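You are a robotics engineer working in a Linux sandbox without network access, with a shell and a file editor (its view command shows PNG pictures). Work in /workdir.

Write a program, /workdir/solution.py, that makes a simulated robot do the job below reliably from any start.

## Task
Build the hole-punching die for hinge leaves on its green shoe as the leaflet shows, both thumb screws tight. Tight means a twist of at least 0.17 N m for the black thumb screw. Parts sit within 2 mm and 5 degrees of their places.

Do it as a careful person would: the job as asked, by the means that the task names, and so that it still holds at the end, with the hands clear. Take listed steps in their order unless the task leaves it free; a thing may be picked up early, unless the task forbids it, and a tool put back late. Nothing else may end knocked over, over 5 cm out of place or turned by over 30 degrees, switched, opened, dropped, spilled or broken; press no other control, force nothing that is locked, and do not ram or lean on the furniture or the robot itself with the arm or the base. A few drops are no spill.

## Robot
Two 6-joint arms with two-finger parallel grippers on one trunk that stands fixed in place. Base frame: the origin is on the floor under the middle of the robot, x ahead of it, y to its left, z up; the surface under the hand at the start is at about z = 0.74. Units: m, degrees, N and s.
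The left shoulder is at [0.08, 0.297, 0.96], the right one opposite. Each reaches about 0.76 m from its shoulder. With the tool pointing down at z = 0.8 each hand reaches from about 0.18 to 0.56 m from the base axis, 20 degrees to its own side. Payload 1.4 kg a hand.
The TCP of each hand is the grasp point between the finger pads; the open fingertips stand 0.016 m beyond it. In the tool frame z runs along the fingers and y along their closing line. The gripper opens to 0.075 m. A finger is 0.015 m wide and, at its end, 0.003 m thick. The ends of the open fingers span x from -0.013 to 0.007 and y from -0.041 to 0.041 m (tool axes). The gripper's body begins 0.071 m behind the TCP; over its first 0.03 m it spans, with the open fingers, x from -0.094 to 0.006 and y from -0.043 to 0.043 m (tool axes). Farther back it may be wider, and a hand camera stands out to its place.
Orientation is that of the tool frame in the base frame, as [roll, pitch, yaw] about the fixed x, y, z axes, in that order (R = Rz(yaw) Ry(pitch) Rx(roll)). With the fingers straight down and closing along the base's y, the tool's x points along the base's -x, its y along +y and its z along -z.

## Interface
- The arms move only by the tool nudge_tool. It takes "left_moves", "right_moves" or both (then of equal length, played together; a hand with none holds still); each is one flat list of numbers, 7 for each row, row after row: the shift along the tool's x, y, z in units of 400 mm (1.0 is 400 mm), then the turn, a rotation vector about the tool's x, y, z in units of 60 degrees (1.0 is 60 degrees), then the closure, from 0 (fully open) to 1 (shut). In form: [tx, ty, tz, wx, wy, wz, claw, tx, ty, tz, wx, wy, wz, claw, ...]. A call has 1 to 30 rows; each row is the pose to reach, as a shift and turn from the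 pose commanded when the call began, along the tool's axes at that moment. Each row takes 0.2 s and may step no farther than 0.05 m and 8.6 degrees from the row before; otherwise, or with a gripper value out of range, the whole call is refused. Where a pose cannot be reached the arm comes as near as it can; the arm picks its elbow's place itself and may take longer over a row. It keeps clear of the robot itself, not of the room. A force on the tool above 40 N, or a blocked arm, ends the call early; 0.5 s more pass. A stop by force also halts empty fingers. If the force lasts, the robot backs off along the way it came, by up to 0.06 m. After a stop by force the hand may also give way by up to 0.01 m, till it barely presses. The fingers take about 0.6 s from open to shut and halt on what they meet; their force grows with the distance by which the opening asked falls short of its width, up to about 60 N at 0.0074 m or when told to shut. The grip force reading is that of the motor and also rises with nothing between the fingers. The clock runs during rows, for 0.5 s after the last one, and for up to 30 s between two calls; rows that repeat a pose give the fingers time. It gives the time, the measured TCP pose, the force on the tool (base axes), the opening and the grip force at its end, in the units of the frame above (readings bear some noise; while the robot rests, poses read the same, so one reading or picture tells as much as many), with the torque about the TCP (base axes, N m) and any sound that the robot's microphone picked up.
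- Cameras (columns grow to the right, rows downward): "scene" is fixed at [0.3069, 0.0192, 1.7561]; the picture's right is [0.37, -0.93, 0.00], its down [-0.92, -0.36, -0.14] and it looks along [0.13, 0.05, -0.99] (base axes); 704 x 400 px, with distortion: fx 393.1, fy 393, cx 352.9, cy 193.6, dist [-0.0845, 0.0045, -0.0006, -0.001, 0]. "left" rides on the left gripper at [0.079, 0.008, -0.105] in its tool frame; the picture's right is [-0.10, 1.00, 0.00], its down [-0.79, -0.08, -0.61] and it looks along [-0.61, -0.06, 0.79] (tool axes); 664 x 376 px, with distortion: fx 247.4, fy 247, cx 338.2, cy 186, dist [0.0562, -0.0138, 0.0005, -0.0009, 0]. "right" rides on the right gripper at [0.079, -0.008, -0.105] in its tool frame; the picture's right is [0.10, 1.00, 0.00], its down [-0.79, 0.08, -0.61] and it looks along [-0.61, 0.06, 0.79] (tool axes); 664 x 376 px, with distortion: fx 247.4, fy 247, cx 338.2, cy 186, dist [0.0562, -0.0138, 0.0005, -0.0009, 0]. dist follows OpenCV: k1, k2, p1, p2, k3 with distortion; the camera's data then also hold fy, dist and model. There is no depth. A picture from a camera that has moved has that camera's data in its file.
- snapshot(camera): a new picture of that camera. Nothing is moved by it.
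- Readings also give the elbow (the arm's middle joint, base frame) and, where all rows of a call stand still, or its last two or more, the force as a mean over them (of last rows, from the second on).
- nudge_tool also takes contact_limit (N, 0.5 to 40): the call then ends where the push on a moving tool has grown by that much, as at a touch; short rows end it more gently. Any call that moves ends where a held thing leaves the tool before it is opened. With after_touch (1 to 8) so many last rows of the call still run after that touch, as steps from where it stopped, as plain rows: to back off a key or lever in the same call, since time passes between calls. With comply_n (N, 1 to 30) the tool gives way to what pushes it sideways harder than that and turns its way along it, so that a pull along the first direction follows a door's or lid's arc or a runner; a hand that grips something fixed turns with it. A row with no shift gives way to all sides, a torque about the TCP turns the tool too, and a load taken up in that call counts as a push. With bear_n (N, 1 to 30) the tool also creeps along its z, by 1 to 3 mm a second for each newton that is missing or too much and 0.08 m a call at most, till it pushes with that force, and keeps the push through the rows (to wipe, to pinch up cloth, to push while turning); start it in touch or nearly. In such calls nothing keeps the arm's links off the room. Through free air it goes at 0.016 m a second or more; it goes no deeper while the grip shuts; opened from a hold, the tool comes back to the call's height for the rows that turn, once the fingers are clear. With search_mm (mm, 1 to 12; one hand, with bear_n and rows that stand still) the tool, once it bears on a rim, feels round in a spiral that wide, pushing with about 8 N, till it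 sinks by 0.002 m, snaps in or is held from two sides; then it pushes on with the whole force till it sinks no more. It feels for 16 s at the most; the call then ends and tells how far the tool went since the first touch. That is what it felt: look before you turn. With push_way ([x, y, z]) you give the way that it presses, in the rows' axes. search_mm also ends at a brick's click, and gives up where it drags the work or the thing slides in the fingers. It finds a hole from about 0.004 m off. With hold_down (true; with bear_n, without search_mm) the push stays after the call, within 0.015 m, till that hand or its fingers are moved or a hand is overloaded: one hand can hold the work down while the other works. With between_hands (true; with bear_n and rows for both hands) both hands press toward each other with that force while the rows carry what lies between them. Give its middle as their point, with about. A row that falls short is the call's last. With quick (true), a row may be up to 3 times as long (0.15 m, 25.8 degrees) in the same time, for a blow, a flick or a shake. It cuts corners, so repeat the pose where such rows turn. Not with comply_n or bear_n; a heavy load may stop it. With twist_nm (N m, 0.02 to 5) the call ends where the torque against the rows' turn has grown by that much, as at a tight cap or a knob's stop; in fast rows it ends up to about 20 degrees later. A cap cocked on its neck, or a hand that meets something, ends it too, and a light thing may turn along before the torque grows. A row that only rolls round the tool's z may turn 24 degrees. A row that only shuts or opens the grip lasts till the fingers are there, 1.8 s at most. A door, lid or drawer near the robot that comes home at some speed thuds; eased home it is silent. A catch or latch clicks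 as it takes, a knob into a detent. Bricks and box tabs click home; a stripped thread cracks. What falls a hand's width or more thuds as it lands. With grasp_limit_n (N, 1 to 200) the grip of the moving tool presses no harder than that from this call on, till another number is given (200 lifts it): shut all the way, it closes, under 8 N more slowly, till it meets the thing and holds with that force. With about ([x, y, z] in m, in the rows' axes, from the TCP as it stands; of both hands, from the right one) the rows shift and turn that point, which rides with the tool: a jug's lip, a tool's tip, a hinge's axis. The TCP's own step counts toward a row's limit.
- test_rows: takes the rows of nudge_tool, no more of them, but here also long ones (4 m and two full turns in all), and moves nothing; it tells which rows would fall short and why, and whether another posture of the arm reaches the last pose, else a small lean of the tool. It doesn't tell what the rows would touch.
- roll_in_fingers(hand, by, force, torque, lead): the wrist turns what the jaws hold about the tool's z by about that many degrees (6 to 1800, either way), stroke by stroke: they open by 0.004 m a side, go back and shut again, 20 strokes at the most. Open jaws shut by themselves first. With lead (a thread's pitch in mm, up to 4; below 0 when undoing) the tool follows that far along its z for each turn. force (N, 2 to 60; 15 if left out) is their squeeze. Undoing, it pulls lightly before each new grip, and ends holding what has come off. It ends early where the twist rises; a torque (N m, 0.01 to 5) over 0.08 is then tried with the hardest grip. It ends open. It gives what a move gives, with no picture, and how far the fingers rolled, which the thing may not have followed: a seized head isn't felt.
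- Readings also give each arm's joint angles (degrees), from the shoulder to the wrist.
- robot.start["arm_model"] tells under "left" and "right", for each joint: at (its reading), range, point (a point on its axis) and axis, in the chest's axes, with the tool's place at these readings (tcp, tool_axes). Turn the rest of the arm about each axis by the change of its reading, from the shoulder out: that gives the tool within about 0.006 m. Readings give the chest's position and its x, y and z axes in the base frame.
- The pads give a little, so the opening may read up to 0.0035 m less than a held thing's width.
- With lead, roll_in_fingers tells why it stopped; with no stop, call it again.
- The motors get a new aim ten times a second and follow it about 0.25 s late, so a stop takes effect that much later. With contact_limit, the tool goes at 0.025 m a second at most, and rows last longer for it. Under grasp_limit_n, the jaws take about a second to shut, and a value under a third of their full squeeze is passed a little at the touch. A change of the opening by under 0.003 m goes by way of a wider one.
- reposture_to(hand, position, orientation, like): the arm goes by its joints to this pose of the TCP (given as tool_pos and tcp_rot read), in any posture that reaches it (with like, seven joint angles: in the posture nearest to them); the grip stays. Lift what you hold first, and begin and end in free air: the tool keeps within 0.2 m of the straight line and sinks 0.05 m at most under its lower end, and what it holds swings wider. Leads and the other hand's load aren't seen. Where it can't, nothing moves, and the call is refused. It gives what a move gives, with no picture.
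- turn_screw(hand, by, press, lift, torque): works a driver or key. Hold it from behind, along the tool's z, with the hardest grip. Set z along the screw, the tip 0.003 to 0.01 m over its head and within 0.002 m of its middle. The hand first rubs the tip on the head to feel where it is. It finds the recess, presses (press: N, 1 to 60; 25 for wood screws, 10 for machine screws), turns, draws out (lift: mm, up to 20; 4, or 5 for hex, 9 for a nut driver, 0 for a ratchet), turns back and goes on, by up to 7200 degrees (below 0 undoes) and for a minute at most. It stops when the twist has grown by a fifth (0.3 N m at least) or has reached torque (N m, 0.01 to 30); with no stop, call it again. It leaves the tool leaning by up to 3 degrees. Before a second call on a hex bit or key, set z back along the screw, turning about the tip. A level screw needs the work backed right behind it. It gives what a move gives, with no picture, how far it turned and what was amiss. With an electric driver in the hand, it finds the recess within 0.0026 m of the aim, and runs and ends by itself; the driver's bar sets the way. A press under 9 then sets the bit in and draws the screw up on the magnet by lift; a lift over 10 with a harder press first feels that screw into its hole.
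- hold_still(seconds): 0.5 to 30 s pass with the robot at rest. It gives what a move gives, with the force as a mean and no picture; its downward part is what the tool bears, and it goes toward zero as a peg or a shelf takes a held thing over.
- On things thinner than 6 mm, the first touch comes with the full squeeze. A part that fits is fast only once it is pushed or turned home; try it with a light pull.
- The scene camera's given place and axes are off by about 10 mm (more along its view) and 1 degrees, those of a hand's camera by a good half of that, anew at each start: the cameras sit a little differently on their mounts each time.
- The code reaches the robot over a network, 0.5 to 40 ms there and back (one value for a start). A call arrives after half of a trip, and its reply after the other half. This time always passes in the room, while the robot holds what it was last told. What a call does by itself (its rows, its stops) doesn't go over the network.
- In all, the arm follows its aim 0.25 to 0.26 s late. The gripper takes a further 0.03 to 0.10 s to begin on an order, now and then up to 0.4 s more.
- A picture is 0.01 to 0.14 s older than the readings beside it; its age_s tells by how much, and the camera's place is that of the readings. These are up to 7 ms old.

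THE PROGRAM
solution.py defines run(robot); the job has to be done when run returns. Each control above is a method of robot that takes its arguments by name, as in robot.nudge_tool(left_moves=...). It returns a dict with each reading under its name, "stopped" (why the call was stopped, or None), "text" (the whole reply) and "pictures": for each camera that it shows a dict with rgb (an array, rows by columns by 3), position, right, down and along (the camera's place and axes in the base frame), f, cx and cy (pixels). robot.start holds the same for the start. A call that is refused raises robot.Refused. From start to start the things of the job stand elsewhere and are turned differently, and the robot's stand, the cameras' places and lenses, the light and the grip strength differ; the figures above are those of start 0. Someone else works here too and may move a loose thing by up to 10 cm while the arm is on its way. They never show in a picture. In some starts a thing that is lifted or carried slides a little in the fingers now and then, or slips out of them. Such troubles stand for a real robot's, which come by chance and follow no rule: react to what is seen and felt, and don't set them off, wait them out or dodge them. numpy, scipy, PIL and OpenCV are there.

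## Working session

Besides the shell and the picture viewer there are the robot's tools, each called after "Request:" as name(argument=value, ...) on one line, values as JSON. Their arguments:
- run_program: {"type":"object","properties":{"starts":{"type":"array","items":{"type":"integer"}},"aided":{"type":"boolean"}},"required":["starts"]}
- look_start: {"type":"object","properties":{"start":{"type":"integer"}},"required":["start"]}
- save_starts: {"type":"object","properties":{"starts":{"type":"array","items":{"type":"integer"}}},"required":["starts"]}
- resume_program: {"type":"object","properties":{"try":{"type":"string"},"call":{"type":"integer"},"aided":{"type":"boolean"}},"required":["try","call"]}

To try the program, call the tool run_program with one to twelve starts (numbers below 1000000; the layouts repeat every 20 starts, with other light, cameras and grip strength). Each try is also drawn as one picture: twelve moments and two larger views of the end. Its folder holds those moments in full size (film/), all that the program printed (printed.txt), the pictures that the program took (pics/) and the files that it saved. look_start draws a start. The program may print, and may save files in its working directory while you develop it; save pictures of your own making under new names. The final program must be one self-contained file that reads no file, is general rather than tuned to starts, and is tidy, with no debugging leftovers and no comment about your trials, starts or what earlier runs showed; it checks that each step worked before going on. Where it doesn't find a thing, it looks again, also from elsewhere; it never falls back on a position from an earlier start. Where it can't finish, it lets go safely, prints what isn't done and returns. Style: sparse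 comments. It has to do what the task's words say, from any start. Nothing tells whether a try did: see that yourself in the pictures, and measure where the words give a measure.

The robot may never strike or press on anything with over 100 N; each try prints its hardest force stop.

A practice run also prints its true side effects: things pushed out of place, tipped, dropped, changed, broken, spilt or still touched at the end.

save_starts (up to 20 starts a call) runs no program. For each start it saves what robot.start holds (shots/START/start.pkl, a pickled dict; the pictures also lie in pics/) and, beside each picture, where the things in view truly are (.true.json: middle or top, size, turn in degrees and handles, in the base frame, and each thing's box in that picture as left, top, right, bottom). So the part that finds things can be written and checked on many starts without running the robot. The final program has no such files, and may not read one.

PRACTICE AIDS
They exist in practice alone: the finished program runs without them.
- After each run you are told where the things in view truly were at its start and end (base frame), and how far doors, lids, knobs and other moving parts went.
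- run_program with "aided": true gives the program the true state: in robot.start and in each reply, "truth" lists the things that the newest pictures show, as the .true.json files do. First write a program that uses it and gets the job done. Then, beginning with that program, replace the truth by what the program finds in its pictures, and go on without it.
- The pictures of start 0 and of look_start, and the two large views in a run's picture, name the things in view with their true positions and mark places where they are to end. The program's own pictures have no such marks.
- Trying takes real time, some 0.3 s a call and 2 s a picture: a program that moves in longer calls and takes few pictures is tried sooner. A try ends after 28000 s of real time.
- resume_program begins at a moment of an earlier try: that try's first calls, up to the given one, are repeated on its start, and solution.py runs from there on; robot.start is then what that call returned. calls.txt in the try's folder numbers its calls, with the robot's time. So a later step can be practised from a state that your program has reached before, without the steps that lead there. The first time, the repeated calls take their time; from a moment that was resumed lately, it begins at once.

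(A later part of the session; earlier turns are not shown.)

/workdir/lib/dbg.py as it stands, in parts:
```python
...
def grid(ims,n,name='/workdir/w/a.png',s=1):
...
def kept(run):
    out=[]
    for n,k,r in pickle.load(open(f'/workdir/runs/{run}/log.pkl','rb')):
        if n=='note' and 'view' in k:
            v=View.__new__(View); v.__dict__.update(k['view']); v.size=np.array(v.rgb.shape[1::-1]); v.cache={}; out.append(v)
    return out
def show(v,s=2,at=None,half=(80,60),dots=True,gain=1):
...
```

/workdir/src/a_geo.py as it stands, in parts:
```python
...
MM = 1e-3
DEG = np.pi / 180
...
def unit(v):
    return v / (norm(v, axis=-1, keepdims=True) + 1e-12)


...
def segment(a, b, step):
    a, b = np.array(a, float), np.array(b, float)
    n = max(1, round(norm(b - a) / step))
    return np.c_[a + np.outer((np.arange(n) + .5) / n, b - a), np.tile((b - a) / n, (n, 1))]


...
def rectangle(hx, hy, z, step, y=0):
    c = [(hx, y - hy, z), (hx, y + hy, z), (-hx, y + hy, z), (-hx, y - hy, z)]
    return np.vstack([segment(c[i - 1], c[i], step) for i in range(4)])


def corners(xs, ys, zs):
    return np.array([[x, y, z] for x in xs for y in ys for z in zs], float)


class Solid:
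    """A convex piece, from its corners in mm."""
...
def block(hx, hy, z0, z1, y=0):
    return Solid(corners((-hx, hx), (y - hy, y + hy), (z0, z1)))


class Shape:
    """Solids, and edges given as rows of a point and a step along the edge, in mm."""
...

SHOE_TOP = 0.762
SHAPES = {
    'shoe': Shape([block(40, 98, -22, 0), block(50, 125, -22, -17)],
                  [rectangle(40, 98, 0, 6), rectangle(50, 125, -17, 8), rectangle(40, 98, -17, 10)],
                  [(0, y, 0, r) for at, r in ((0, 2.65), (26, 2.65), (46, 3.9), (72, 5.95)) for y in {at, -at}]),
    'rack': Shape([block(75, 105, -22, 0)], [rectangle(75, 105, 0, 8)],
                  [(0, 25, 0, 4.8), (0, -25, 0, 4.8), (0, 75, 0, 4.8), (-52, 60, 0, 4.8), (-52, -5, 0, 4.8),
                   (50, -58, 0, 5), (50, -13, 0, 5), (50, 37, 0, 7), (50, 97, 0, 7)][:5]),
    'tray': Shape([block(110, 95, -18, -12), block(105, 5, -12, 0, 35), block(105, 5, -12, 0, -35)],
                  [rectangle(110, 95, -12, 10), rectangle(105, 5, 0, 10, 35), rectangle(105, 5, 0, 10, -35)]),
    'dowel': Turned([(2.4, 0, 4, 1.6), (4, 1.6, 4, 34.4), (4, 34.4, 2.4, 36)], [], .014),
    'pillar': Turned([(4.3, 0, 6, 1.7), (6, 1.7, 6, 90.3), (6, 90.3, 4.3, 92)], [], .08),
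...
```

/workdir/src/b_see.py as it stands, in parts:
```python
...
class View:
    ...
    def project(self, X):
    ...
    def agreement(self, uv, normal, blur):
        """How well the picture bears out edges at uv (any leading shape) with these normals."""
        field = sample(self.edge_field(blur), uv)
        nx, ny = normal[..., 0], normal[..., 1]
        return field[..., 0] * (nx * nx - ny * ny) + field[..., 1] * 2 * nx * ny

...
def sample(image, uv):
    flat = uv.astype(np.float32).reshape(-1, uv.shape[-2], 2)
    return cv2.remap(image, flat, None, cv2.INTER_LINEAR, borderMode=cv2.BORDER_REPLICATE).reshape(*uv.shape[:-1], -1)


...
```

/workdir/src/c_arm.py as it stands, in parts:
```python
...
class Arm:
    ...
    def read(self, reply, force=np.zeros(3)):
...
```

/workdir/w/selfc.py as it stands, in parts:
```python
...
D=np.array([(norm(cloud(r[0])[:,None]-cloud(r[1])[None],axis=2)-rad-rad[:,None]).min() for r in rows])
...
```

View /workdir/w/a.png

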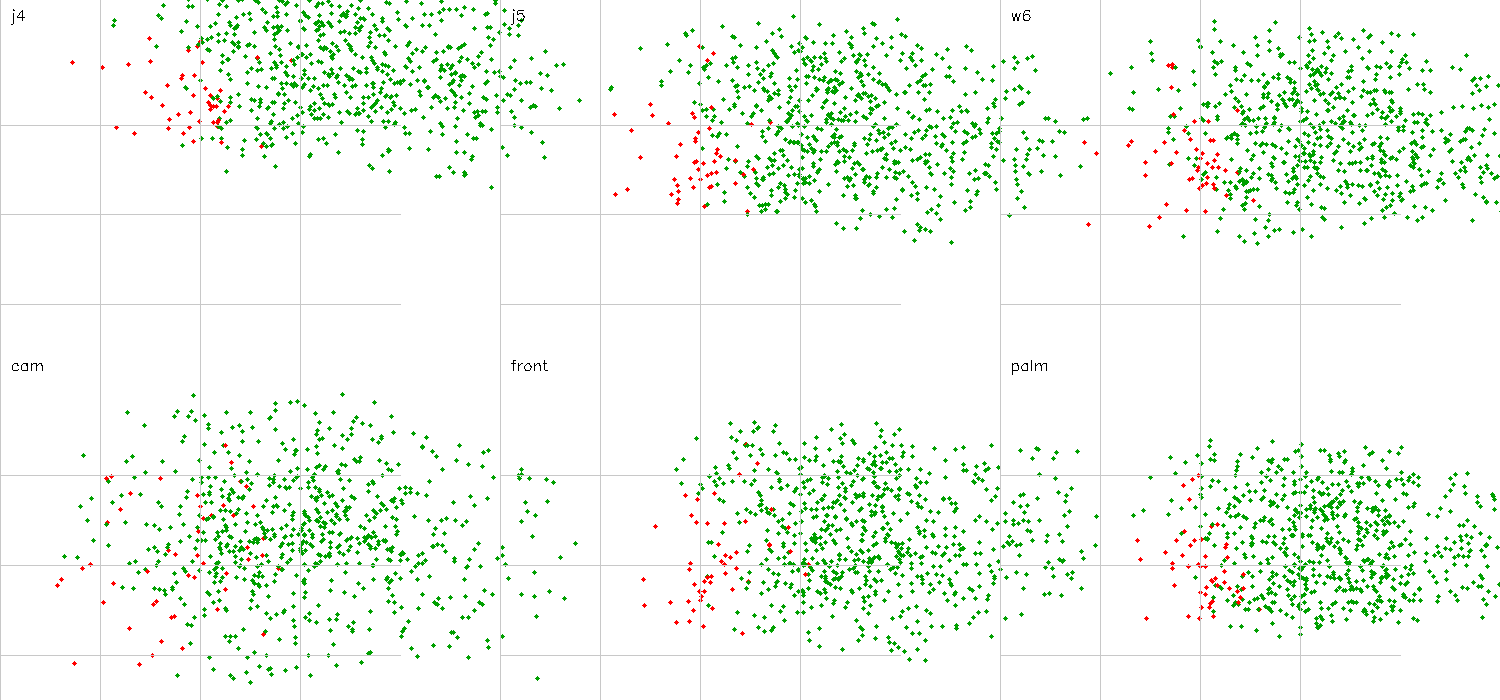

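Request:
run_program(starts=[20,22,23,25,29,31,33,36,38,39], aided=true)

```text
start 20: the program ran to its end; ended at 44 s after 29 calls; force stops 0; side effects: none; picture: runs/017_start20/film.png
truly, at the start (base frame, m): guide pillar middle [0.535, 0.38, 0.794], turned -90.0 degrees; dowel middle [0.535, 0.27, 0.766], turned -90.0 degrees; red die spring middle [0.327, 0.079, 0.763], turned 47.0 degrees; guide pillar middle [0.535, 0.32, 0.794], turned -90.0 degrees; dowel middle [0.535, 0.225, 0.766], turned -90.0 degrees; red die spring middle [0.594, 0.182, 0.763], turned 21.0 degrees; black die plate middle [0.416, -0.271, 0.763], turned -92.0 degrees; gold die bush middle [0.325, 0.253, 0.749], turned 68.0 degrees; hole punch middle [0.37, 0.261, 0.76], turned 102.0 degrees; gold die bush middle [0.605, 0.024, 0.749], turned 16.0 degrees; hole punch middle [0.449, 0.025, 0.76], turned -137.0 degrees; gold die bush middle [0.666, 0.104, 0.749], turned -34.0 degrees; hole punch middle [0.375, 0.057, 0.76], turned 165.0 degrees; silver punch plate middle [0.485, -0.246, 0.763], turned -86.0 degrees; blue top plate middle [0.57, -0.114, 0.754], turned -99.0 degrees; black thumb screw middle [0.338, 0.311, 0.759], turned 18.0 degrees
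truly, at the end (base frame, m): guide pillar middle [0.535, 0.38, 0.794], turned -90.0 degrees; dowel middle [0.535, 0.27, 0.766], turned -90.0 degrees; red die spring middle [0.327, 0.079, 0.763], turned 47.0 degrees; guide pillar middle [0.535, 0.32, 0.794], turned -90.0 degrees; red die spring middle [0.594, 0.182, 0.763], turned 21.0 degrees; black die plate middle [0.416, -0.271, 0.763], turned -92.0 degrees; gold die bush middle [0.325, 0.253, 0.749], turned 68.0 degrees; hole punch middle [0.37, 0.261, 0.76], turned 102.0 degrees; gold die bush middle [0.605, 0.024, 0.749], turned 16.0 degrees; hole punch middle [0.449, 0.025, 0.76], turned -137.0 degrees; gold die bush middle [0.666, 0.104, 0.749], turned -34.0 degrees; hole punch middle [0.375, 0.057, 0.76], turned 165.0 degrees; silver punch plate middle [0.485, -0.246, 0.763], turned -86.0 degrees; blue top plate middle [0.57, -0.114, 0.754], turned -99.0 degrees; black thumb screw middle [0.338, 0.311, 0.759], turned 18.0 degrees; black thumb screw middle [0.36, 0.173, 0.759], turned 74.0 degrees

start 22: the program ran to its end; ended at 43 s after 29 calls; force stops 0; side effects: none; picture: runs/017_start22/film.png
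truly, at the start (base frame, m): guide pillar middle [0.535, 0.33, 0.794], turned -90.0 degrees; dowel middle [0.535, 0.22, 0.766], turned -90.0 degrees; red die spring middle [0.33, -0.011, 0.763], turned -46.0 degrees; guide pillar middle [0.535, 0.27, 0.794], turned -90.0 degrees; dowel middle [0.535, 0.175, 0.766], turned -90.0 degrees; red die spring middle [0.403, -0.031, 0.763], turned -69.0 degrees; black die plate middle [0.419, -0.283, 0.763], turned -91.0 degrees; gold die bush middle [0.365, -0.104, 0.749], turned 28.0 degrees; hole punch middle [0.3, 0.192, 0.76], turned 68.0 degrees; gold die bush middle [0.398, -0.07, 0.749], turned 90.0 degrees; hole punch middle [0.379, 0.102, 0.76], turned 179.0 degrees; gold die bush middle [0.322, -0.076, 0.749], turned -135.0 degrees; hole punch middle [0.463, 0.123, 0.76], turned -142.0 degrees; silver punch plate middle [0.486, -0.303, 0.763], turned -91.0 degrees; blue top plate middle [0.59, -0.125, 0.752], turned 65.0 degrees; black thumb screw middle [0.344, 0.235, 0.759], turned 117.0 degrees
truly, at the end (base frame, m): guide pillar middle [0.535, 0.33, 0.794], turned -90.0 degrees; dowel middle [0.535, 0.22, 0.766], turned -90.0 degrees; red die spring middle [0.33, -0.011, 0.763], turned -46.0 degrees; guide pillar middle [0.535, 0.27, 0.794], turned -90.0 degrees; red die spring middle [0.403, -0.031, 0.763], turned -69.0 degrees; black die plate middle [0.419, -0.283, 0.763], turned -91.0 degrees; gold die bush middle [0.365, -0.104, 0.749], turned 28.0 degrees; hole punch middle [0.3, 0.192, 0.76], turned 68.0 degrees; gold die bush middle [0.398, -0.07, 0.749], turned 90.0 degrees; hole punch middle [0.379, 0.102, 0.76], turned 179.0 degrees; gold die bush middle [0.322, -0.076, 0.749], turned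 -135.0 degrees; hole punch middle [0.463, 0.123, 0.76], turned -142.0 degrees; silver punch plate middle [0.486, -0.303, 0.763], turned -91.0 degrees; blue top plate middle [0.59, -0.125, 0.752], turned 65.0 degrees; black thumb screw middle [0.344, 0.235, 0.759], turned 117.0 degrees; black thumb screw middle [0.612, 0.381, 0.759], turned -21.0 degrees

start 23: the program ran to its end; ended at 43 s after 29 calls; force stops 0; side effects: none; picture: runs/017_start23/film.png
truly, at the start (base frame, m): guide pillar middle [0.535, 0.23, 0.794], turned -90.0 degrees; dowel middle [0.535, 0.12, 0.766], turned -90.0 degrees; red die spring middle [0.386, 0.051, 0.763], turned -68.0 degrees; guide pillar middle [0.535, 0.17, 0.794], turned -90.0 degrees; dowel middle [0.535, 0.075, 0.766], turned -90.0 degrees; red die spring middle [0.317, 0.137, 0.763], turned -59.0 degrees; black die plate middle [0.424, -0.389, 0.763], turned -93.0 degrees; gold die bush middle [0.527, 0.03, 0.749], turned 103.0 degrees; hole punch middle [0.63, 0.049, 0.76], turned -40.0 degrees; gold die bush middle [0.652, -0.307, 0.749], turned -11.0 degrees; hole punch middle [0.368, -0.034, 0.76], turned 81.0 degrees; gold die bush middle [0.416, -0.244, 0.749], turned -27.0 degrees; hole punch middle [0.369, 0.209, 0.76], turned 62.0 degrees; silver punch plate middle [0.492, -0.389, 0.763], turned -85.0 degrees; blue top plate middle [0.627, -0.472, 0.754], turned 19.0 degrees; black thumb screw middle [0.384, -0.075, 0.759], turned -36.0 degrees
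truly, at the end (base frame, m): guide pillar middle [0.535, 0.23, 0.794], turned -90.0 degrees; dowel middle [0.535, 0.12, 0.766], turned -90.0 degrees; red die spring middle [0.386, 0.051, 0.763], turned -68.0 degrees; guide pillar middle [0.535, 0.17, 0.794], turned -90.0 degrees; dowel middle [0.535, 0.075, 0.766], turned -90.0 degrees; red die spring middle [0.317, 0.137, 0.763], turned -59.0 degrees; black die plate middle [0.424, -0.389, 0.763], turned -93.0 degrees; gold die bush middle [0.527, 0.03, 0.749], turned 103.0 degrees; hole punch middle [0.63, 0.049, 0.76], turned -40.0 degrees; gold die bush middle [0.652, -0.307, 0.749], turned -11.0 degrees; hole punch middle [0.368, -0.034, 0.76], turned 81.0 degrees; gold die bush middle [0.416, -0.244, 0.749], turned -27.0 degrees; hole punch middle [0.369, 0.209, 0.76], turned 62.0 degrees; silver punch plate middle [0.492, -0.389, 0.763], turned -85.0 degrees; blue top plate middle [0.627, -0.472, 0.754], turned 19.0 degrees; black thumb screw middle [0.384, -0.075, 0.759], turned -36.0 degrees

start 25: the program ran to its end; ended at 43 s after 29 calls; force stops 0; side effects: none; picture: runs/017_start25/film.png
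truly, at the start (base frame, m): guide pillar middle [0.435, 0.28, 0.794], turned -90.0 degrees; dowel middle [0.435, 0.17, 0.766], turned -90.0 degrees; red die spring middle [0.499, 0.148, 0.763], turned 155.0 degrees; guide pillar middle [0.435, 0.22, 0.794], turned -90.0 degrees; dowel middle [0.435, 0.125, 0.766], turned -90.0 degrees; red die spring middle [0.209, 0.048, 0.763], turned 14.0 degrees; black die plate middle [0.354, -0.352, 0.763], turned -81.0 degrees; gold die bush middle [0.241, -0.124, 0.749], turned 70.0 degrees; hole punch middle [0.496, 0.208, 0.76], turned 21.0 degrees; gold die bush middle [0.244, -0.034, 0.749], turned -177.0 degrees; hole punch middle [0.297, 0.157, 0.76], turned 59.0 degrees; gold die bush middle [0.453, 0.093, 0.749], turned -48.0 degrees; hole punch middle [0.21, 0.105, 0.76], turned 62.0 degrees; silver punch plate middle [0.448, -0.337, 0.763], turned -87.0 degrees; blue top plate middle [0.292, -0.156, 0.747], turned -81.0 degrees; black thumb screw middle [0.624, 0.248, 0.759], turned 84.0 degrees
truly, at the end (base frame, m): guide pillar middle [0.435, 0.28, 0.794], turned -90.0 degrees; red die spring middle [0.499, 0.148, 0.763], turned 155.0 degrees; guide pillar middle [0.435, 0.22, 0.794], turned -90.0 degrees; dowel middle [0.435, 0.125, 0.766], turned -90.0 degrees; red die spring middle [0.209, 0.048, 0.763], turned 14.0 degrees; black die plate middle [0.354, -0.352, 0.763], turned -81.0 degrees; gold die bush middle [0.241, -0.124, 0.749], turned 70.0 degrees; hole punch middle [0.496, 0.208, 0.76], turned 21.0 degrees; gold die bush middle [0.244, -0.034, 0.749], turned -177.0 degrees; hole punch middle [0.297, 0.157, 0.76], turned 59.0 degrees; gold die bush middle [0.453, 0.093, 0.749], turned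 -48.0 degrees; hole punch middle [0.21, 0.105, 0.76], turned 62.0 degrees; silver punch plate middle [0.448, -0.337, 0.763], turned -87.0 degrees; blue top plate middle [0.292, -0.156, 0.747], turned -81.0 degrees; black thumb screw middle [0.624, 0.248, 0.759], turned 84.0 degrees; black thumb screw middle [0.286, 0.048, 0.759], turned -33.0 degrees

start 29: the program ran to its end; ended at 43 s after 29 calls; force stops 0; side effects: none; picture: runs/017_start29/film.png
truly, at the start (base frame, m): guide pillar middle [0.535, 0.38, 0.794], turned -90.0 degrees; dowel middle [0.535, 0.27, 0.766], turned -90.0 degrees; red die spring middle [0.584, 0.168, 0.763], turned 42.0 degrees; guide pillar middle [0.535, 0.32, 0.794], turned -90.0 degrees; dowel middle [0.535, 0.225, 0.766], turned -90.0 degrees; red die spring middle [0.317, 0.0, 0.763], turned 137.0 degrees; black die plate middle [0.436, -0.241, 0.763], turned -92.0 degrees; gold die bush middle [0.445, -0.134, 0.749], turned 30.0 degrees; hole punch middle [0.369, 0.304, 0.76], turned 125.0 degrees; gold die bush middle [0.38, 0.112, 0.749], turned 116.0 degrees; hole punch middle [0.672, 0.09, 0.76], turned -102.0 degrees; gold die bush middle [0.403, 0.034, 0.749], turned -111.0 degrees; hole punch middle [0.362, -0.003, 0.76], turned -153.0 degrees; silver punch plate middle [0.512, -0.238, 0.763], turned -87.0 degrees; blue top plate middle [0.337, -0.217, 0.752], turned -106.0 degrees; black thumb screw middle [0.603, 0.039, 0.759], turned 70.0 degrees
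truly, at the end (base frame, m): guide pillar middle [0.535, 0.38, 0.794], turned -90.0 degrees; dowel middle [0.535, 0.27, 0.766], turned -90.0 degrees; red die spring middle [0.584, 0.168, 0.763], turned 42.0 degrees; guide pillar middle [0.535, 0.32, 0.794], turned -90.0 degrees; red die spring middle [0.317, 0.0, 0.763], turned 137.0 degrees; black die plate middle [0.436, -0.241, 0.763], turned -92.0 degrees; gold die bush middle [0.445, -0.134, 0.749], turned 30.0 degrees; hole punch middle [0.369, 0.304, 0.76], turned 125.0 degrees; gold die bush middle [0.38, 0.112, 0.749], turned 116.0 degrees; hole punch middle [0.672, 0.09, 0.76], turned -102.0 degrees; gold die bush middle [0.403, 0.034, 0.749], turned -111.0 degrees; hole punch middle [0.362, -0.003, 0.76], turned -153.0 degrees; silver punch plate middle [0.512, -0.238, 0.763], turned -87.0 degrees; blue top plate middle [0.337, -0.217, 0.752], turned -106.0 degrees; black thumb screw middle [0.603, 0.039, 0.759], turned 70.0 degrees; black thumb screw middle [0.457, 0.041, 0.764], turned -17.0 degrees

start 31: the program ran to its end; ended at 43 s after 29 calls; force stops 0; side effects: none; picture: runs/017_start31/film.png
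truly, at the start (base frame, m): guide pillar middle [0.485, 0.23, 0.794], turned -90.0 degrees; dowel middle [0.485, 0.12, 0.766], turned -90.0 degrees; red die spring middle [0.291, -0.092, 0.763], turned -96.0 degrees; guide pillar middle [0.485, 0.17, 0.794], turned -90.0 degrees; dowel middle [0.485, 0.075, 0.766], turned -90.0 degrees; red die spring middle [0.553, -0.115, 0.763], turned -178.0 degrees; black die plate middle [0.376, -0.404, 0.763], turned -86.0 degrees; gold die bush middle [0.257, -0.308, 0.749], turned -71.0 degrees; hole punch middle [0.343, 0.004, 0.76], turned -117.0 degrees; gold die bush middle [0.389, 0.034, 0.749], turned 39.0 degrees; hole punch middle [0.409, 0.293, 0.76], turned -75.0 degrees; gold die bush middle [0.266, -0.194, 0.749], turned 46.0 degrees; hole punch middle [0.282, -0.13, 0.76], turned 151.0 degrees; silver punch plate middle [0.445, -0.395, 0.763], turned -90.0 degrees; blue top plate middle [0.574, -0.406, 0.76], turned 9.0 degrees; black thumb screw middle [0.313, 0.15, 0.759], turned -30.0 degrees
truly, at the end (base frame, m): guide pillar middle [0.485, 0.23, 0.794], turned -90.0 degrees; dowel middle [0.485, 0.12, 0.766], turned -90.0 degrees; red die spring middle [0.291, -0.092, 0.763], turned -96.0 degrees; dowel middle [0.485, 0.075, 0.766], turned -90.0 degrees; red die spring middle [0.553, -0.115, 0.763], turned -178.0 degrees; black die plate middle [0.376, -0.404, 0.763], turned -86.0 degrees; gold die bush middle [0.257, -0.308, 0.749], turned -71.0 degrees; hole punch middle [0.343, 0.004, 0.76], turned -117.0 degrees; gold die bush middle [0.389, 0.034, 0.749], turned 39.0 degrees; hole punch middle [0.409, 0.293, 0.76], turned -75.0 degrees; gold die bush middle [0.266, -0.194, 0.749], turned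 46.0 degrees; hole punch middle [0.282, -0.13, 0.76], turned 151.0 degrees; silver punch plate middle [0.445, -0.395, 0.763], turned -90.0 degrees; blue top plate middle [0.574, -0.406, 0.76], turned 9.0 degrees; black thumb screw middle [0.313, 0.15, 0.759], turned -30.0 degrees; black thumb screw middle [0.566, -0.026, 0.759], turned 24.0 degrees

start 33: the program ran to its end; ended at 44 s after 29 calls; force stops 0; side effects: none; picture: runs/017_start33/film.png
truly, at the start (base frame, m): guide pillar middle [0.435, 0.38, 0.794], turned -90.0 degrees; dowel middle [0.435, 0.27, 0.766], turned -90.0 degrees; red die spring middle [0.299, 0.13, 0.763], turned -79.0 degrees; guide pillar middle [0.435, 0.32, 0.794], turned -90.0 degrees; dowel middle [0.435, 0.225, 0.766], turned -90.0 degrees; red die spring middle [0.513, 0.145, 0.763], turned -136.0 degrees; black die plate middle [0.316, -0.246, 0.763], turned -89.0 degrees; gold die bush middle [0.61, 0.2, 0.749], turned -109.0 degrees; hole punch middle [0.465, 0.297, 0.76], turned 100.0 degrees; gold die bush middle [0.465, -0.124, 0.749], turned -48.0 degrees; hole punch middle [0.226, 0.144, 0.76], turned 29.0 degrees; gold die bush middle [0.235, -0.21, 0.749], turned -113.0 degrees; hole punch middle [0.348, 0.177, 0.76], turned 112.0 degrees; silver punch plate middle [0.451, -0.252, 0.763], turned -87.0 degrees; blue top plate middle [0.284, -0.064, 0.75], turned 42.0 degrees; black thumb screw middle [0.258, 0.184, 0.759], turned -103.0 degrees
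truly, at the end (base frame, m): guide pillar middle [0.435, 0.38, 0.794], turned -90.0 degrees; dowel middle [0.435, 0.27, 0.766], turned -90.0 degrees; red die spring middle [0.299, 0.13, 0.763], turned -79.0 degrees; guide pillar middle [0.435, 0.32, 0.794], turned -90.0 degrees; dowel middle [0.435, 0.225, 0.766], turned -90.0 degrees; red die spring middle [0.513, 0.145, 0.763], turned -136.0 degrees; black die plate middle [0.316, -0.246, 0.763], turned -89.0 degrees; gold die bush middle [0.61, 0.2, 0.749], turned -109.0 degrees; hole punch middle [0.465, 0.297, 0.76], turned 100.0 degrees; gold die bush middle [0.465, -0.124, 0.749], turned -48.0 degrees; hole punch middle [0.226, 0.144, 0.76], turned 29.0 degrees; gold die bush middle [0.235, -0.21, 0.749], turned -113.0 degrees; hole punch middle [0.348, 0.177, 0.76], turned 112.0 degrees; silver punch plate middle [0.451, -0.252, 0.763], turned -87.0 degrees; blue top plate middle [0.284, -0.064, 0.75], turned 42.0 degrees; black thumb screw middle [0.258, 0.184, 0.759], turned -103.0 degrees

start 36: the program ran to its end; ended at 43 s after 29 calls; force stops 0; side effects: none; picture: runs/017_start36/film.png
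truly, at the start (base frame, m): guide pillar middle [0.485, 0.28, 0.794], turned -90.0 degrees; dowel middle [0.485, 0.17, 0.766], turned -90.0 degrees; red die spring middle [0.582, -0.129, 0.763], turned 179.0 degrees; guide pillar middle [0.485, 0.22, 0.794], turned -90.0 degrees; dowel middle [0.485, 0.125, 0.766], turned -90.0 degrees; red die spring middle [0.435, 0.091, 0.763], turned -59.0 degrees; black die plate middle [0.37, -0.345, 0.763], turned -90.0 degrees; gold die bush middle [0.559, -0.038, 0.749], turned 12.0 degrees; hole punch middle [0.246, 0.195, 0.76], turned -102.0 degrees; gold die bush middle [0.347, -0.131, 0.749], turned -30.0 degrees; hole punch middle [0.5, -0.085, 0.765], turned -80.0 degrees; gold die bush middle [0.278, -0.329, 0.749], turned 12.0 degrees; hole punch middle [0.259, 0.073, 0.76], turned 46.0 degrees; silver punch plate middle [0.445, -0.345, 0.763], turned -90.0 degrees; blue top plate middle [0.506, -0.281, 0.763], turned 92.0 degrees; black thumb screw middle [0.557, 0.041, 0.759], turned -160.0 degrees
truly, at the end (base frame, m): guide pillar middle [0.485, 0.28, 0.794], turned -90.0 degrees; red die spring middle [0.582, -0.129, 0.763], turned 179.0 degrees; guide pillar middle [0.485, 0.22, 0.794], turned -90.0 degrees; dowel middle [0.485, 0.125, 0.766], turned -90.0 degrees; red die spring middle [0.435, 0.091, 0.763], turned -59.0 degrees; black die plate middle [0.37, -0.345, 0.763], turned -90.0 degrees; gold die bush middle [0.559, -0.038, 0.749], turned 12.0 degrees; hole punch middle [0.246, 0.195, 0.76], turned -102.0 degrees; gold die bush middle [0.347, -0.131, 0.749], turned -30.0 degrees; hole punch middle [0.5, -0.085, 0.765], turned -80.0 degrees; gold die bush middle [0.278, -0.329, 0.749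], turned 12.0 degrees; hole punch middle [0.259, 0.073, 0.76], turned 46.0 degrees; silver punch plate middle [0.445, -0.345, 0.763], turned -90.0 degrees; blue top plate middle [0.506, -0.281, 0.763], turned 92.0 degrees; black thumb screw middle [0.557, 0.041, 0.759], turned -160.0 degrees; black thumb screw middle [0.544, 0.182, 0.759], turned -5.0 degrees

start 38: the program ran to its end; ended at 44 s after 29 calls; force stops 0; side effects: none; picture: runs/017_start38/film.png
truly, at the start (base frame, m): guide pillar middle [0.435, 0.33, 0.794], turned -90.0 degrees; dowel middle [0.435, 0.22, 0.766], turned -90.0 degrees; red die spring middle [0.298, 0.011, 0.763], turned 164.0 degrees; guide pillar middle [0.435, 0.27, 0.794], turned -90.0 degrees; dowel middle [0.435, 0.175, 0.766], turned -90.0 degrees; red die spring middle [0.546, -0.011, 0.763], turned -128.0 degrees; black die plate middle [0.314, -0.296, 0.763], turned -89.0 degrees; gold die bush middle [0.509, 0.06, 0.749], turned -19.0 degrees; hole punch middle [0.433, 0.124, 0.745], turned -180.0 degrees; gold die bush middle [0.522, 0.135, 0.749], turned -98.0 degrees; hole punch middle [0.395, 0.377, 0.76], turned 43.0 degrees; gold die bush middle [0.307, 0.109, 0.749], turned 101.0 degrees; hole punch middle [0.349, 0.125, 0.76], turned -106.0 degrees; silver punch plate middle [0.384, -0.29, 0.763], turned -92.0 degrees; blue top plate middle [0.553, -0.351, 0.753], turned -132.0 degrees; black thumb screw middle [0.261, 0.097, 0.759], turned -145.0 degrees
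truly, at the end (base frame, m): guide pillar middle [0.435, 0.33, 0.794], turned -90.0 degrees; dowel middle [0.435, 0.22, 0.766], turned -90.0 degrees; red die spring middle [0.298, 0.011, 0.763], turned 164.0 degrees; guide pillar middle [0.435, 0.27, 0.794], turned -90.0 degrees; dowel middle [0.435, 0.175, 0.766], turned -90.0 degrees; red die spring middle [0.546, -0.011, 0.763], turned -128.0 degrees; black die plate middle [0.314, -0.296, 0.763], turned -89.0 degrees; gold die bush middle [0.509, 0.06, 0.749], turned -19.0 degrees; hole punch middle [0.433, 0.124, 0.745], turned -180.0 degrees; gold die bush middle [0.522, 0.135, 0.749], turned -98.0 degrees; hole punch middle [0.395, 0.377, 0.76], turned 43.0 degrees; gold die bush middle [0.307, 0.109, 0.749], turned 101.0 degrees; hole punch middle [0.349, 0.125, 0.76], turned -106.0 degrees; silver punch plate middle [0.384, -0.29, 0.763], turned -92.0 degrees; blue top plate middle [0.553, -0.351, 0.753], turned -132.0 degrees; black thumb screw middle [0.261, 0.097, 0.759], turned -145.0 degrees

start 39: the program ran to its end; ended at 45 s after 29 calls; force stops 0; side effects: none; picture: runs/017_start39/film.png
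truly, at the start (base frame, m): guide pillar middle [0.485, 0.43, 0.794], turned -90.0 degrees; dowel middle [0.485, 0.32, 0.766], turned -90.0 degrees; red die spring middle [0.344, 0.365, 0.763], turned 84.0 degrees; guide pillar middle [0.485, 0.37, 0.794], turned -90.0 degrees; dowel middle [0.485, 0.275, 0.766], turned -90.0 degrees; red die spring middle [0.556, 0.148, 0.763], turned 4.0 degrees; black die plate middle [0.378, -0.2, 0.763], turned -85.0 degrees; gold die bush middle [0.539, 0.201, 0.749], turned 148.0 degrees; hole punch middle [0.415, 0.245, 0.76], turned 25.0 degrees; hole punch middle [0.584, 0.311, 0.76], turned -59.0 degrees; gold die bush middle [0.519, -0.044, 0.749], turned 91.0 degrees; hole punch middle [0.29, 0.103, 0.76], turned 79.0 degrees; silver punch plate middle [0.45, -0.191, 0.763], turned -89.0 degrees; blue top plate middle [0.566, -0.184, 0.766], turned 87.0 degrees; black thumb screw middle [0.283, 0.244, 0.759], turned -170.0 degrees; black thumb screw middle [0.293, 0.19, 0.759], turned 94.0 degrees
truly, at the end (base frame, m): guide pillar middle [0.485, 0.43, 0.794], turned -90.0 degrees; dowel middle [0.485, 0.32, 0.766], turned -90.0 degrees; red die spring middle [0.344, 0.365, 0.763], turned 84.0 degrees; guide pillar middle [0.485, 0.37, 0.794], turned -90.0 degrees; dowel middle [0.485, 0.275, 0.766], turned -90.0 degrees; red die spring middle [0.556, 0.148, 0.763], turned 4.0 degrees; black die plate middle [0.378, -0.2, 0.763], turned -85.0 degrees; gold die bush middle [0.539, 0.201, 0.749], turned 148.0 degrees; hole punch middle [0.415, 0.245, 0.76], turned 25.0 degrees; hole punch middle [0.584, 0.311, 0.76], turned -59.0 degrees; gold die bush middle [0.519, -0.044, 0.749], turned 91.0 degrees; hole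 punch middle [0.29, 0.103, 0.76], turned 79.0 degrees; silver punch plate middle [0.45, -0.191, 0.763], turned -89.0 degrees; blue top plate middle [0.566, -0.184, 0.766], turned 87.0 degrees; black thumb screw middle [0.283, 0.244, 0.759], turned -170.0 degrees; black thumb screw middle [0.293, 0.19, 0.759], turned 94.0 degrees
```

```bash
cd /workdir; cat > w/selfc2.py <<'E'
exec(open('/workdir/w/selfc.py').read().split("im=np.full")[0])
import re
keys=('j4','j5','w6','palm','front','cam')
R=[r for r in rows if not r[3]]; Q=np.array([p[1] for p,r in zip(P,rows) if not r[3]]); B=np.array([r[2] for r in R])
X=np.array([[r[0][k] for k in keys] for r in R])
def dist(th):
    x0,z0,z1=th[:3]; d=np.hypot(np.maximum(X[...,0]-x0,0),np.maximum(np.maximum(z0-X[...,2],X[...,2]-z1),0))-th[3:]
    return d.min(1)
from scipy.optimize import minimize
f=lambda th:(np.logaddexp(0,np.where(B,1,-1)*dist(th)/.006)*np.where(B,2,1)).sum()
r=minimize(f,[.15,.88,.95,.06,.06,.06,.06,.05,.04],method='Powell'); print(r.x,r.fun); D=dist(r.x)
print('blocked',np.sort(D[B])[-14:]); print('free',np.sort(D[~B])[:14])
for i in np.where(B&(D>.004))[0]: print(D[i].round(3),Q[i].round(0),X[i,1].round(2),X[i,5].round(2),re.findall(r'short by [^;]*',R[i][4]))
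E
python w/selfc2.py
cat > w/t.py <<'E'
import sys; sys.path.insert(0,'/workdir/lib')
from dbg import *
import glob
ims=[]
for r in sorted(glob.glob('/workdir/runs/01[67]_*')):
    V=kept(r.split('/')[-1]); v=V[0]; v.tag=r[-7:]; ims.append(show(v,1,dots=False))
grid(ims,4,s=.7)
E
python w/t.py
```

```text
880 50 104
[ 0.119  1.015  0.902 -4.127  0.136 -4.127 -4.127 -4.141  0.075] 89.2056941480457
blocked [-0.007 -0.006 -0.005 -0.005 -0.002  0.     0.004  0.006  0.007  0.014  0.019  0.022  0.029  0.034]
free [-0.025 -0.012 -0.011 -0.01  -0.009 -0.008 -0.008 -0.007 -0.006 -0.006 -0.006 -0.005 -0.003 -0.001]
0.022 [ 30. -24. 141.  53.  89.  -6.] [0.21 0.22 1.07] [0.11 0.29 1.  ] ['short by 0.038 m and 8.0 degrees']
0.034 [ -5.  19. 152.  20. 112. -62.] [0.25 0.32 0.9 ] [0.18 0.44 0.91] ['short by 0.036 m and 11.0 degrees']
0.006 [ 61.  31. 122.  -3. 125.  44.] [ 0.24 -0.01  0.94] [ 0.18 -0.01  0.81] ['short by 0.092 m and 10.0 degrees']
0.019 [ -7. -31. 143.  53.  92.   9.] [0.21 0.32 1.08] [0.11 0.29 1.  ] ['short by 0.024 m and 3.0 degrees']
0.029 [-29.   9. 131.  59.  87.   8.] [0.27 0.42 1.  ] [0.16 0.33 1.  ] ['short by 0.007 m and 2.0 degrees']
0.014 [  8.   0. 157.   2.  96.  16.] [0.25 0.27 0.95] [0.15 0.26 0.86] ['short by 0.015 m and 1.0 degrees']
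0.007 [ 43.  12. 145.   3.  54. -59.] [0.24 0.13 0.95] [0.26 0.19 0.82] ['short by 0.01 m and 3.0 degrees']
```

View /workdir/w/a.png

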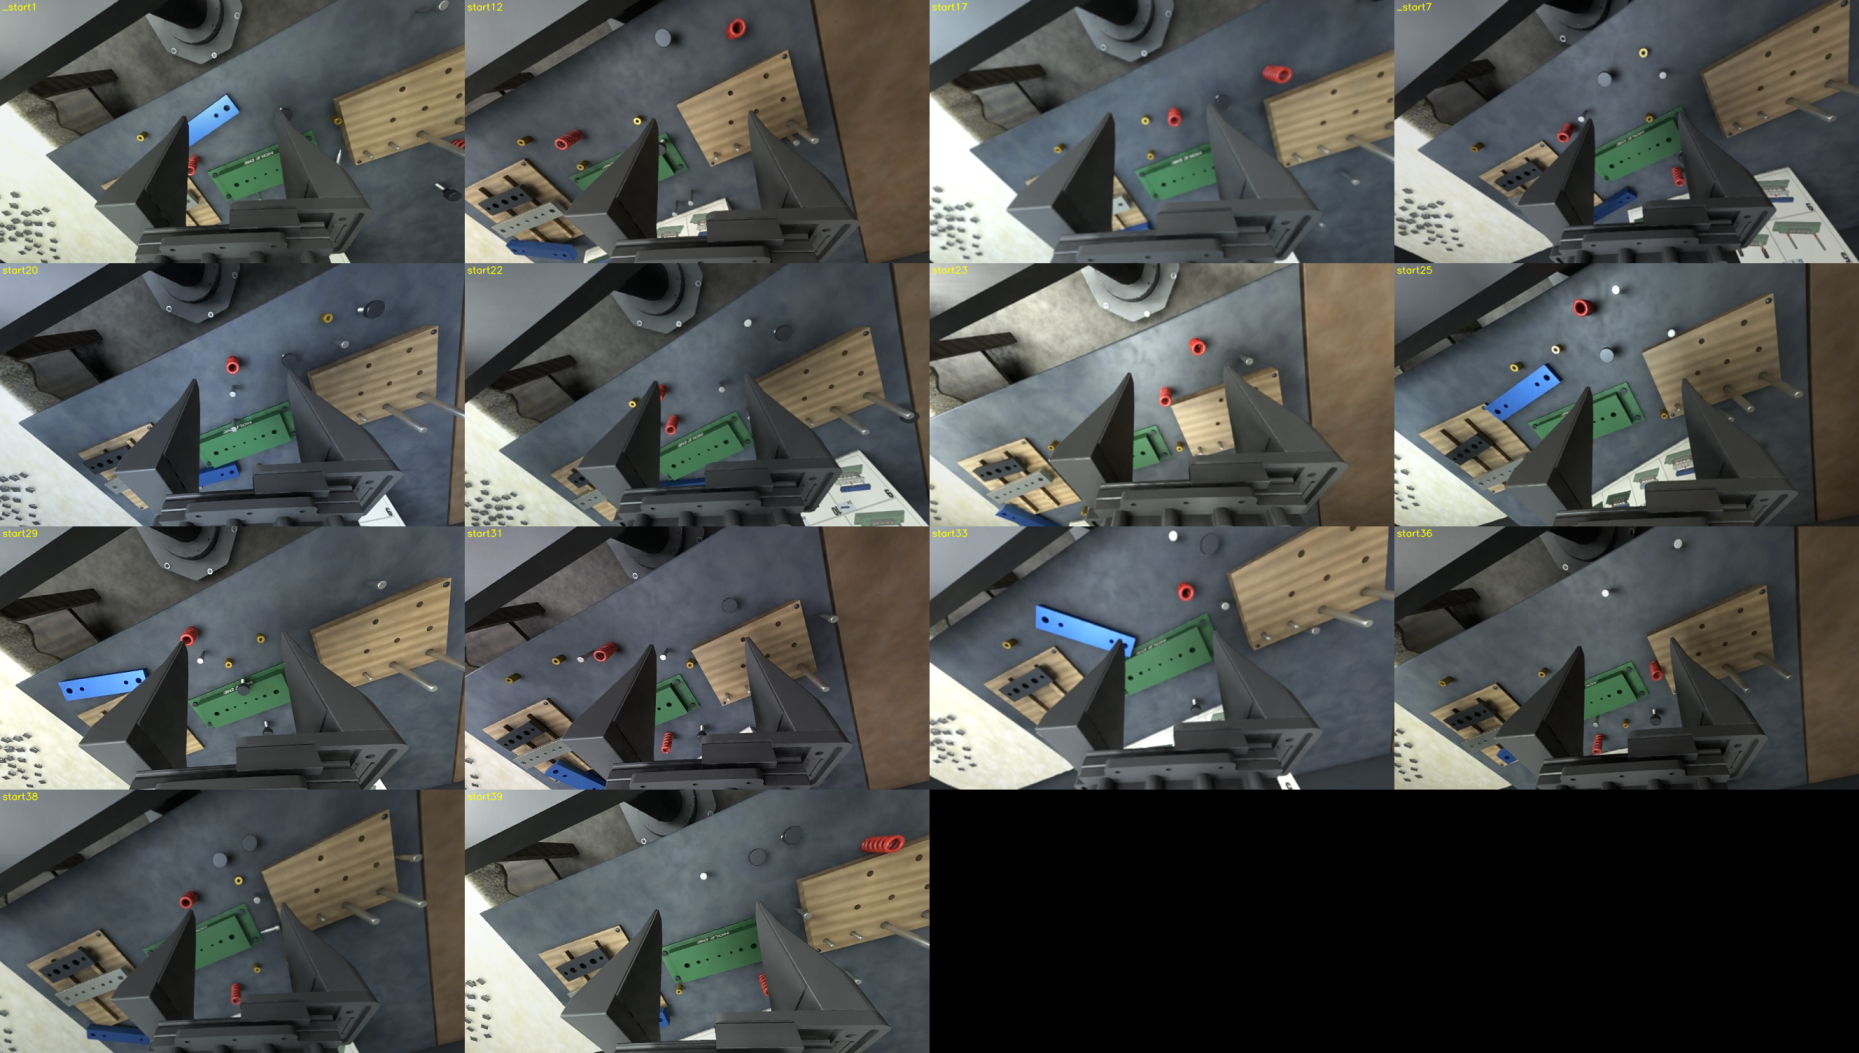

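```bash
cd /workdir; python - <<'E'
s=open('src/a_geo.py').read()
a=s.index("    'shoe': Shape("); b=s.index("    'dowel': Turned")
s=s[:a]+"""    'shoe': Shape([block(40, 98, -22, 0), block(50, 125, -22, -17)]
                  + [Solid(block(7, 7, -17, -11).points / MM + c) for c in corners((-37, 37), (-112, 112), (0,))],
                  [rectangle(40, 98, 0, 6), rectangle(50, 125, -17, 8), rectangle(40, 98, -17, 10)],
                  [(0, y, 0, r) for at, r in ((0, 2.65), (26, 2.65), (46, 3.9), (72, 5.95)) for y in {at, -at}]),
    'rack': Shape([block(76, 104, -22, 0)], [rectangle(76, 104, 0, 8)], [(x, y, 0, r) for x, y, r in RACK_HOLES[:5]]),
    'tray': Shape([block(117.5, 100, -18, -12), block(103, 5, -12, 0, 35), block(103, 5, -12, 0, -35)],
                  [rectangle(117.5, 100, -12, 10), rectangle(103, 5, 0, 10, 35), rectangle(103, 5, 0, 10, -35)]),
"""+s[b:]
s=s.replace("SHOE_TOP = 0.762\n","""SHOE_TOP = 0.762
RACK_HOLES = [(0, -25, 4.6), (0, 25, 4.6), (0, 75, 4.6), (-52, -5, 4.6), (-52, 60, 4.6),
              (50, -80, 5), (50, -35, 5), (50, 15, 7), (50, 75, 7)]
""")
open('src/a_geo.py','w').write(s)
E
cat > w/t.py <<'E'
import sys; sys.path.insert(0,'/workdir/lib')
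from dbg import *
from scipy.optimize import minimize
import glob
for run,x0,y0,y1 in (('016_start12',.168,.158,-.27),):
    V=kept(run); sh=V[0].bodies[0][1]
    def sc(th,blur):
        x,ya,yb,lean,H=th; up=np.array([np.sin(lean*DEG),0,np.cos(lean*DEG)])*200
        a=np.array([x,ya,-22]); b=np.array([x,yb,-22])
        L=np.vstack([segment(a,b,6),segment(a,a+up,4),segment(b,b+up,4)])*MM; s=0
        for v in V:
            X=L[:,:3]+sh; uv=v.project(X); n=unit(v.project(X+L[:,3:]*.01)-uv)[:,::-1]*[-1,1]
            ok=(uv>4).all(1)&(uv<v.size-4).all(1)&(uv[:,1]<310)&((X-v.p)@v.R[:,2]>.05)
            if ok.any(): s+=v.agreement(uv[ok],n[ok],blur).sum()
        return -s
    for l in (10,20,30):
        th=[x0*1000,y0*1000,y1*1000,l,0]
        for blur in (3,1.2): r=minimize(sc,th,args=(blur,),method='Powell',options=dict(xtol=1e-2,ftol=1e-3)); th=r.x
        print(th,r.fun)
# colours
import collections
C=collections.defaultdict(list)
for r in sorted(glob.glob('/workdir/runs/01[67]_*')):
    V=kept(r.split('/')[-1])
    for v in V[1::2]:
        im=v.image; sh=v.bodies[0][1]
        def col(X):
            uv=v.project(X); ok=(uv>4).all(1)&(uv<v.size-4).all(1)&(uv[:,1]<160)&((X-v.p)@v.R[:,2]>.05)
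            return np.median(sample(im,uv[ok]),0) if ok.mean()>.2 else None
        g=np.random.default_rng(0).uniform(-1,1,(400,3))
        t=col(sh+[-.05,0,-.022]+g*[.2,.17,0])
        if t is None: continue
        C['table'].append(t)
        for k,p,R in v.bodies:
            S=SHAPES[k]
            if k=='tray': p=sh+[-.01,-.27,-.016]
            c=col(p+(S.centre+g*[.002,.002,S.height*.45])@R.T if S.round else p+(g*[.018,.05,0]+[0,0,S.height])@R.T if 'plate' in k else p+g*[.04,.09,0])
            if c is not None: C[k].append(c-t)
for k,c in C.items(): print('%12s'%k,len(c),*[np.percentile(np.array(c)[:,i],[2,15,50,85,98]).round(0) for i in range(3)])
E
python w/t.py
```

```text
[ 167.283  165.701 -257.302   28.086    0.   ] -649.0006810599403
[ 167.404  166.163 -268.844   28.021    0.   ] -566.3425186715305
[ 167.269  165.718 -257.311   28.15     0.   ] -648.9266527087457
       table 48 [440. 453. 471. 487. 495.] [-24. -10.  -8.  -7.  -5.] [-14. -10.  -8.  -6.  -4.]
        rack 13 [-2.  4. 22. 33. 35.] [16. 17. 17. 18. 29.] [28. 29. 30. 31. 32.]
       dowel 23 [-29. -18.  -5.  10.  33.] [12. 12. 13. 15. 25.] [20. 21. 24. 27. 29.]
      pillar 8 [-24. -21.  -2.   5.  11.] [12. 12. 13. 14. 14.] [19. 21. 22. 23. 23.]
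        bush 40 [-90. -56. -23.   1.  33.] [12. 18. 21. 24. 43.] [22. 53. 61. 66. 77.]
       screw 18 [-33. -24.  -7.  27.  45.] [-1. -0.  1.  2. 12.] [-3. -2. -0.  2.  3.]
        shoe 22 [-12.  -2.   1.   5.  11.] [-31. -29. -25. -21. -11.] [11. 12. 14. 15. 16.]
       punch 31 [-49. -42. -19.  -1.  69.] [-13.   0.   2.   5.  19.] [ 1.  2.  4.  9. 16.]
        tray 17 [15. 24. 48. 65. 72.] [ 4.  5.  7. 16. 28.] [ 7.  8. 13. 23. 26.]
   die plate 16 [-21.  -4.  15.  34.  38.] [-1.  0.  1.  2. 20.] [-3. -2. -1. -0.  1.]
 punch plate 13 [34. 53. 68. 90. 98.] [ 2.  3.  3.  4. 21.] [ 4.  5.  7.  9. 10.]
      spring 20 [-111.  -61.  -19.   -2.    8.] [43. 65. 72. 75. 80.] [25. 38. 40. 43. 45.]
   top plate 6 [-9. -8. -6. 14. 39.] [-35. -33. -25. -14.  -9.] [-49. -49. -47. -45. -44.]
```

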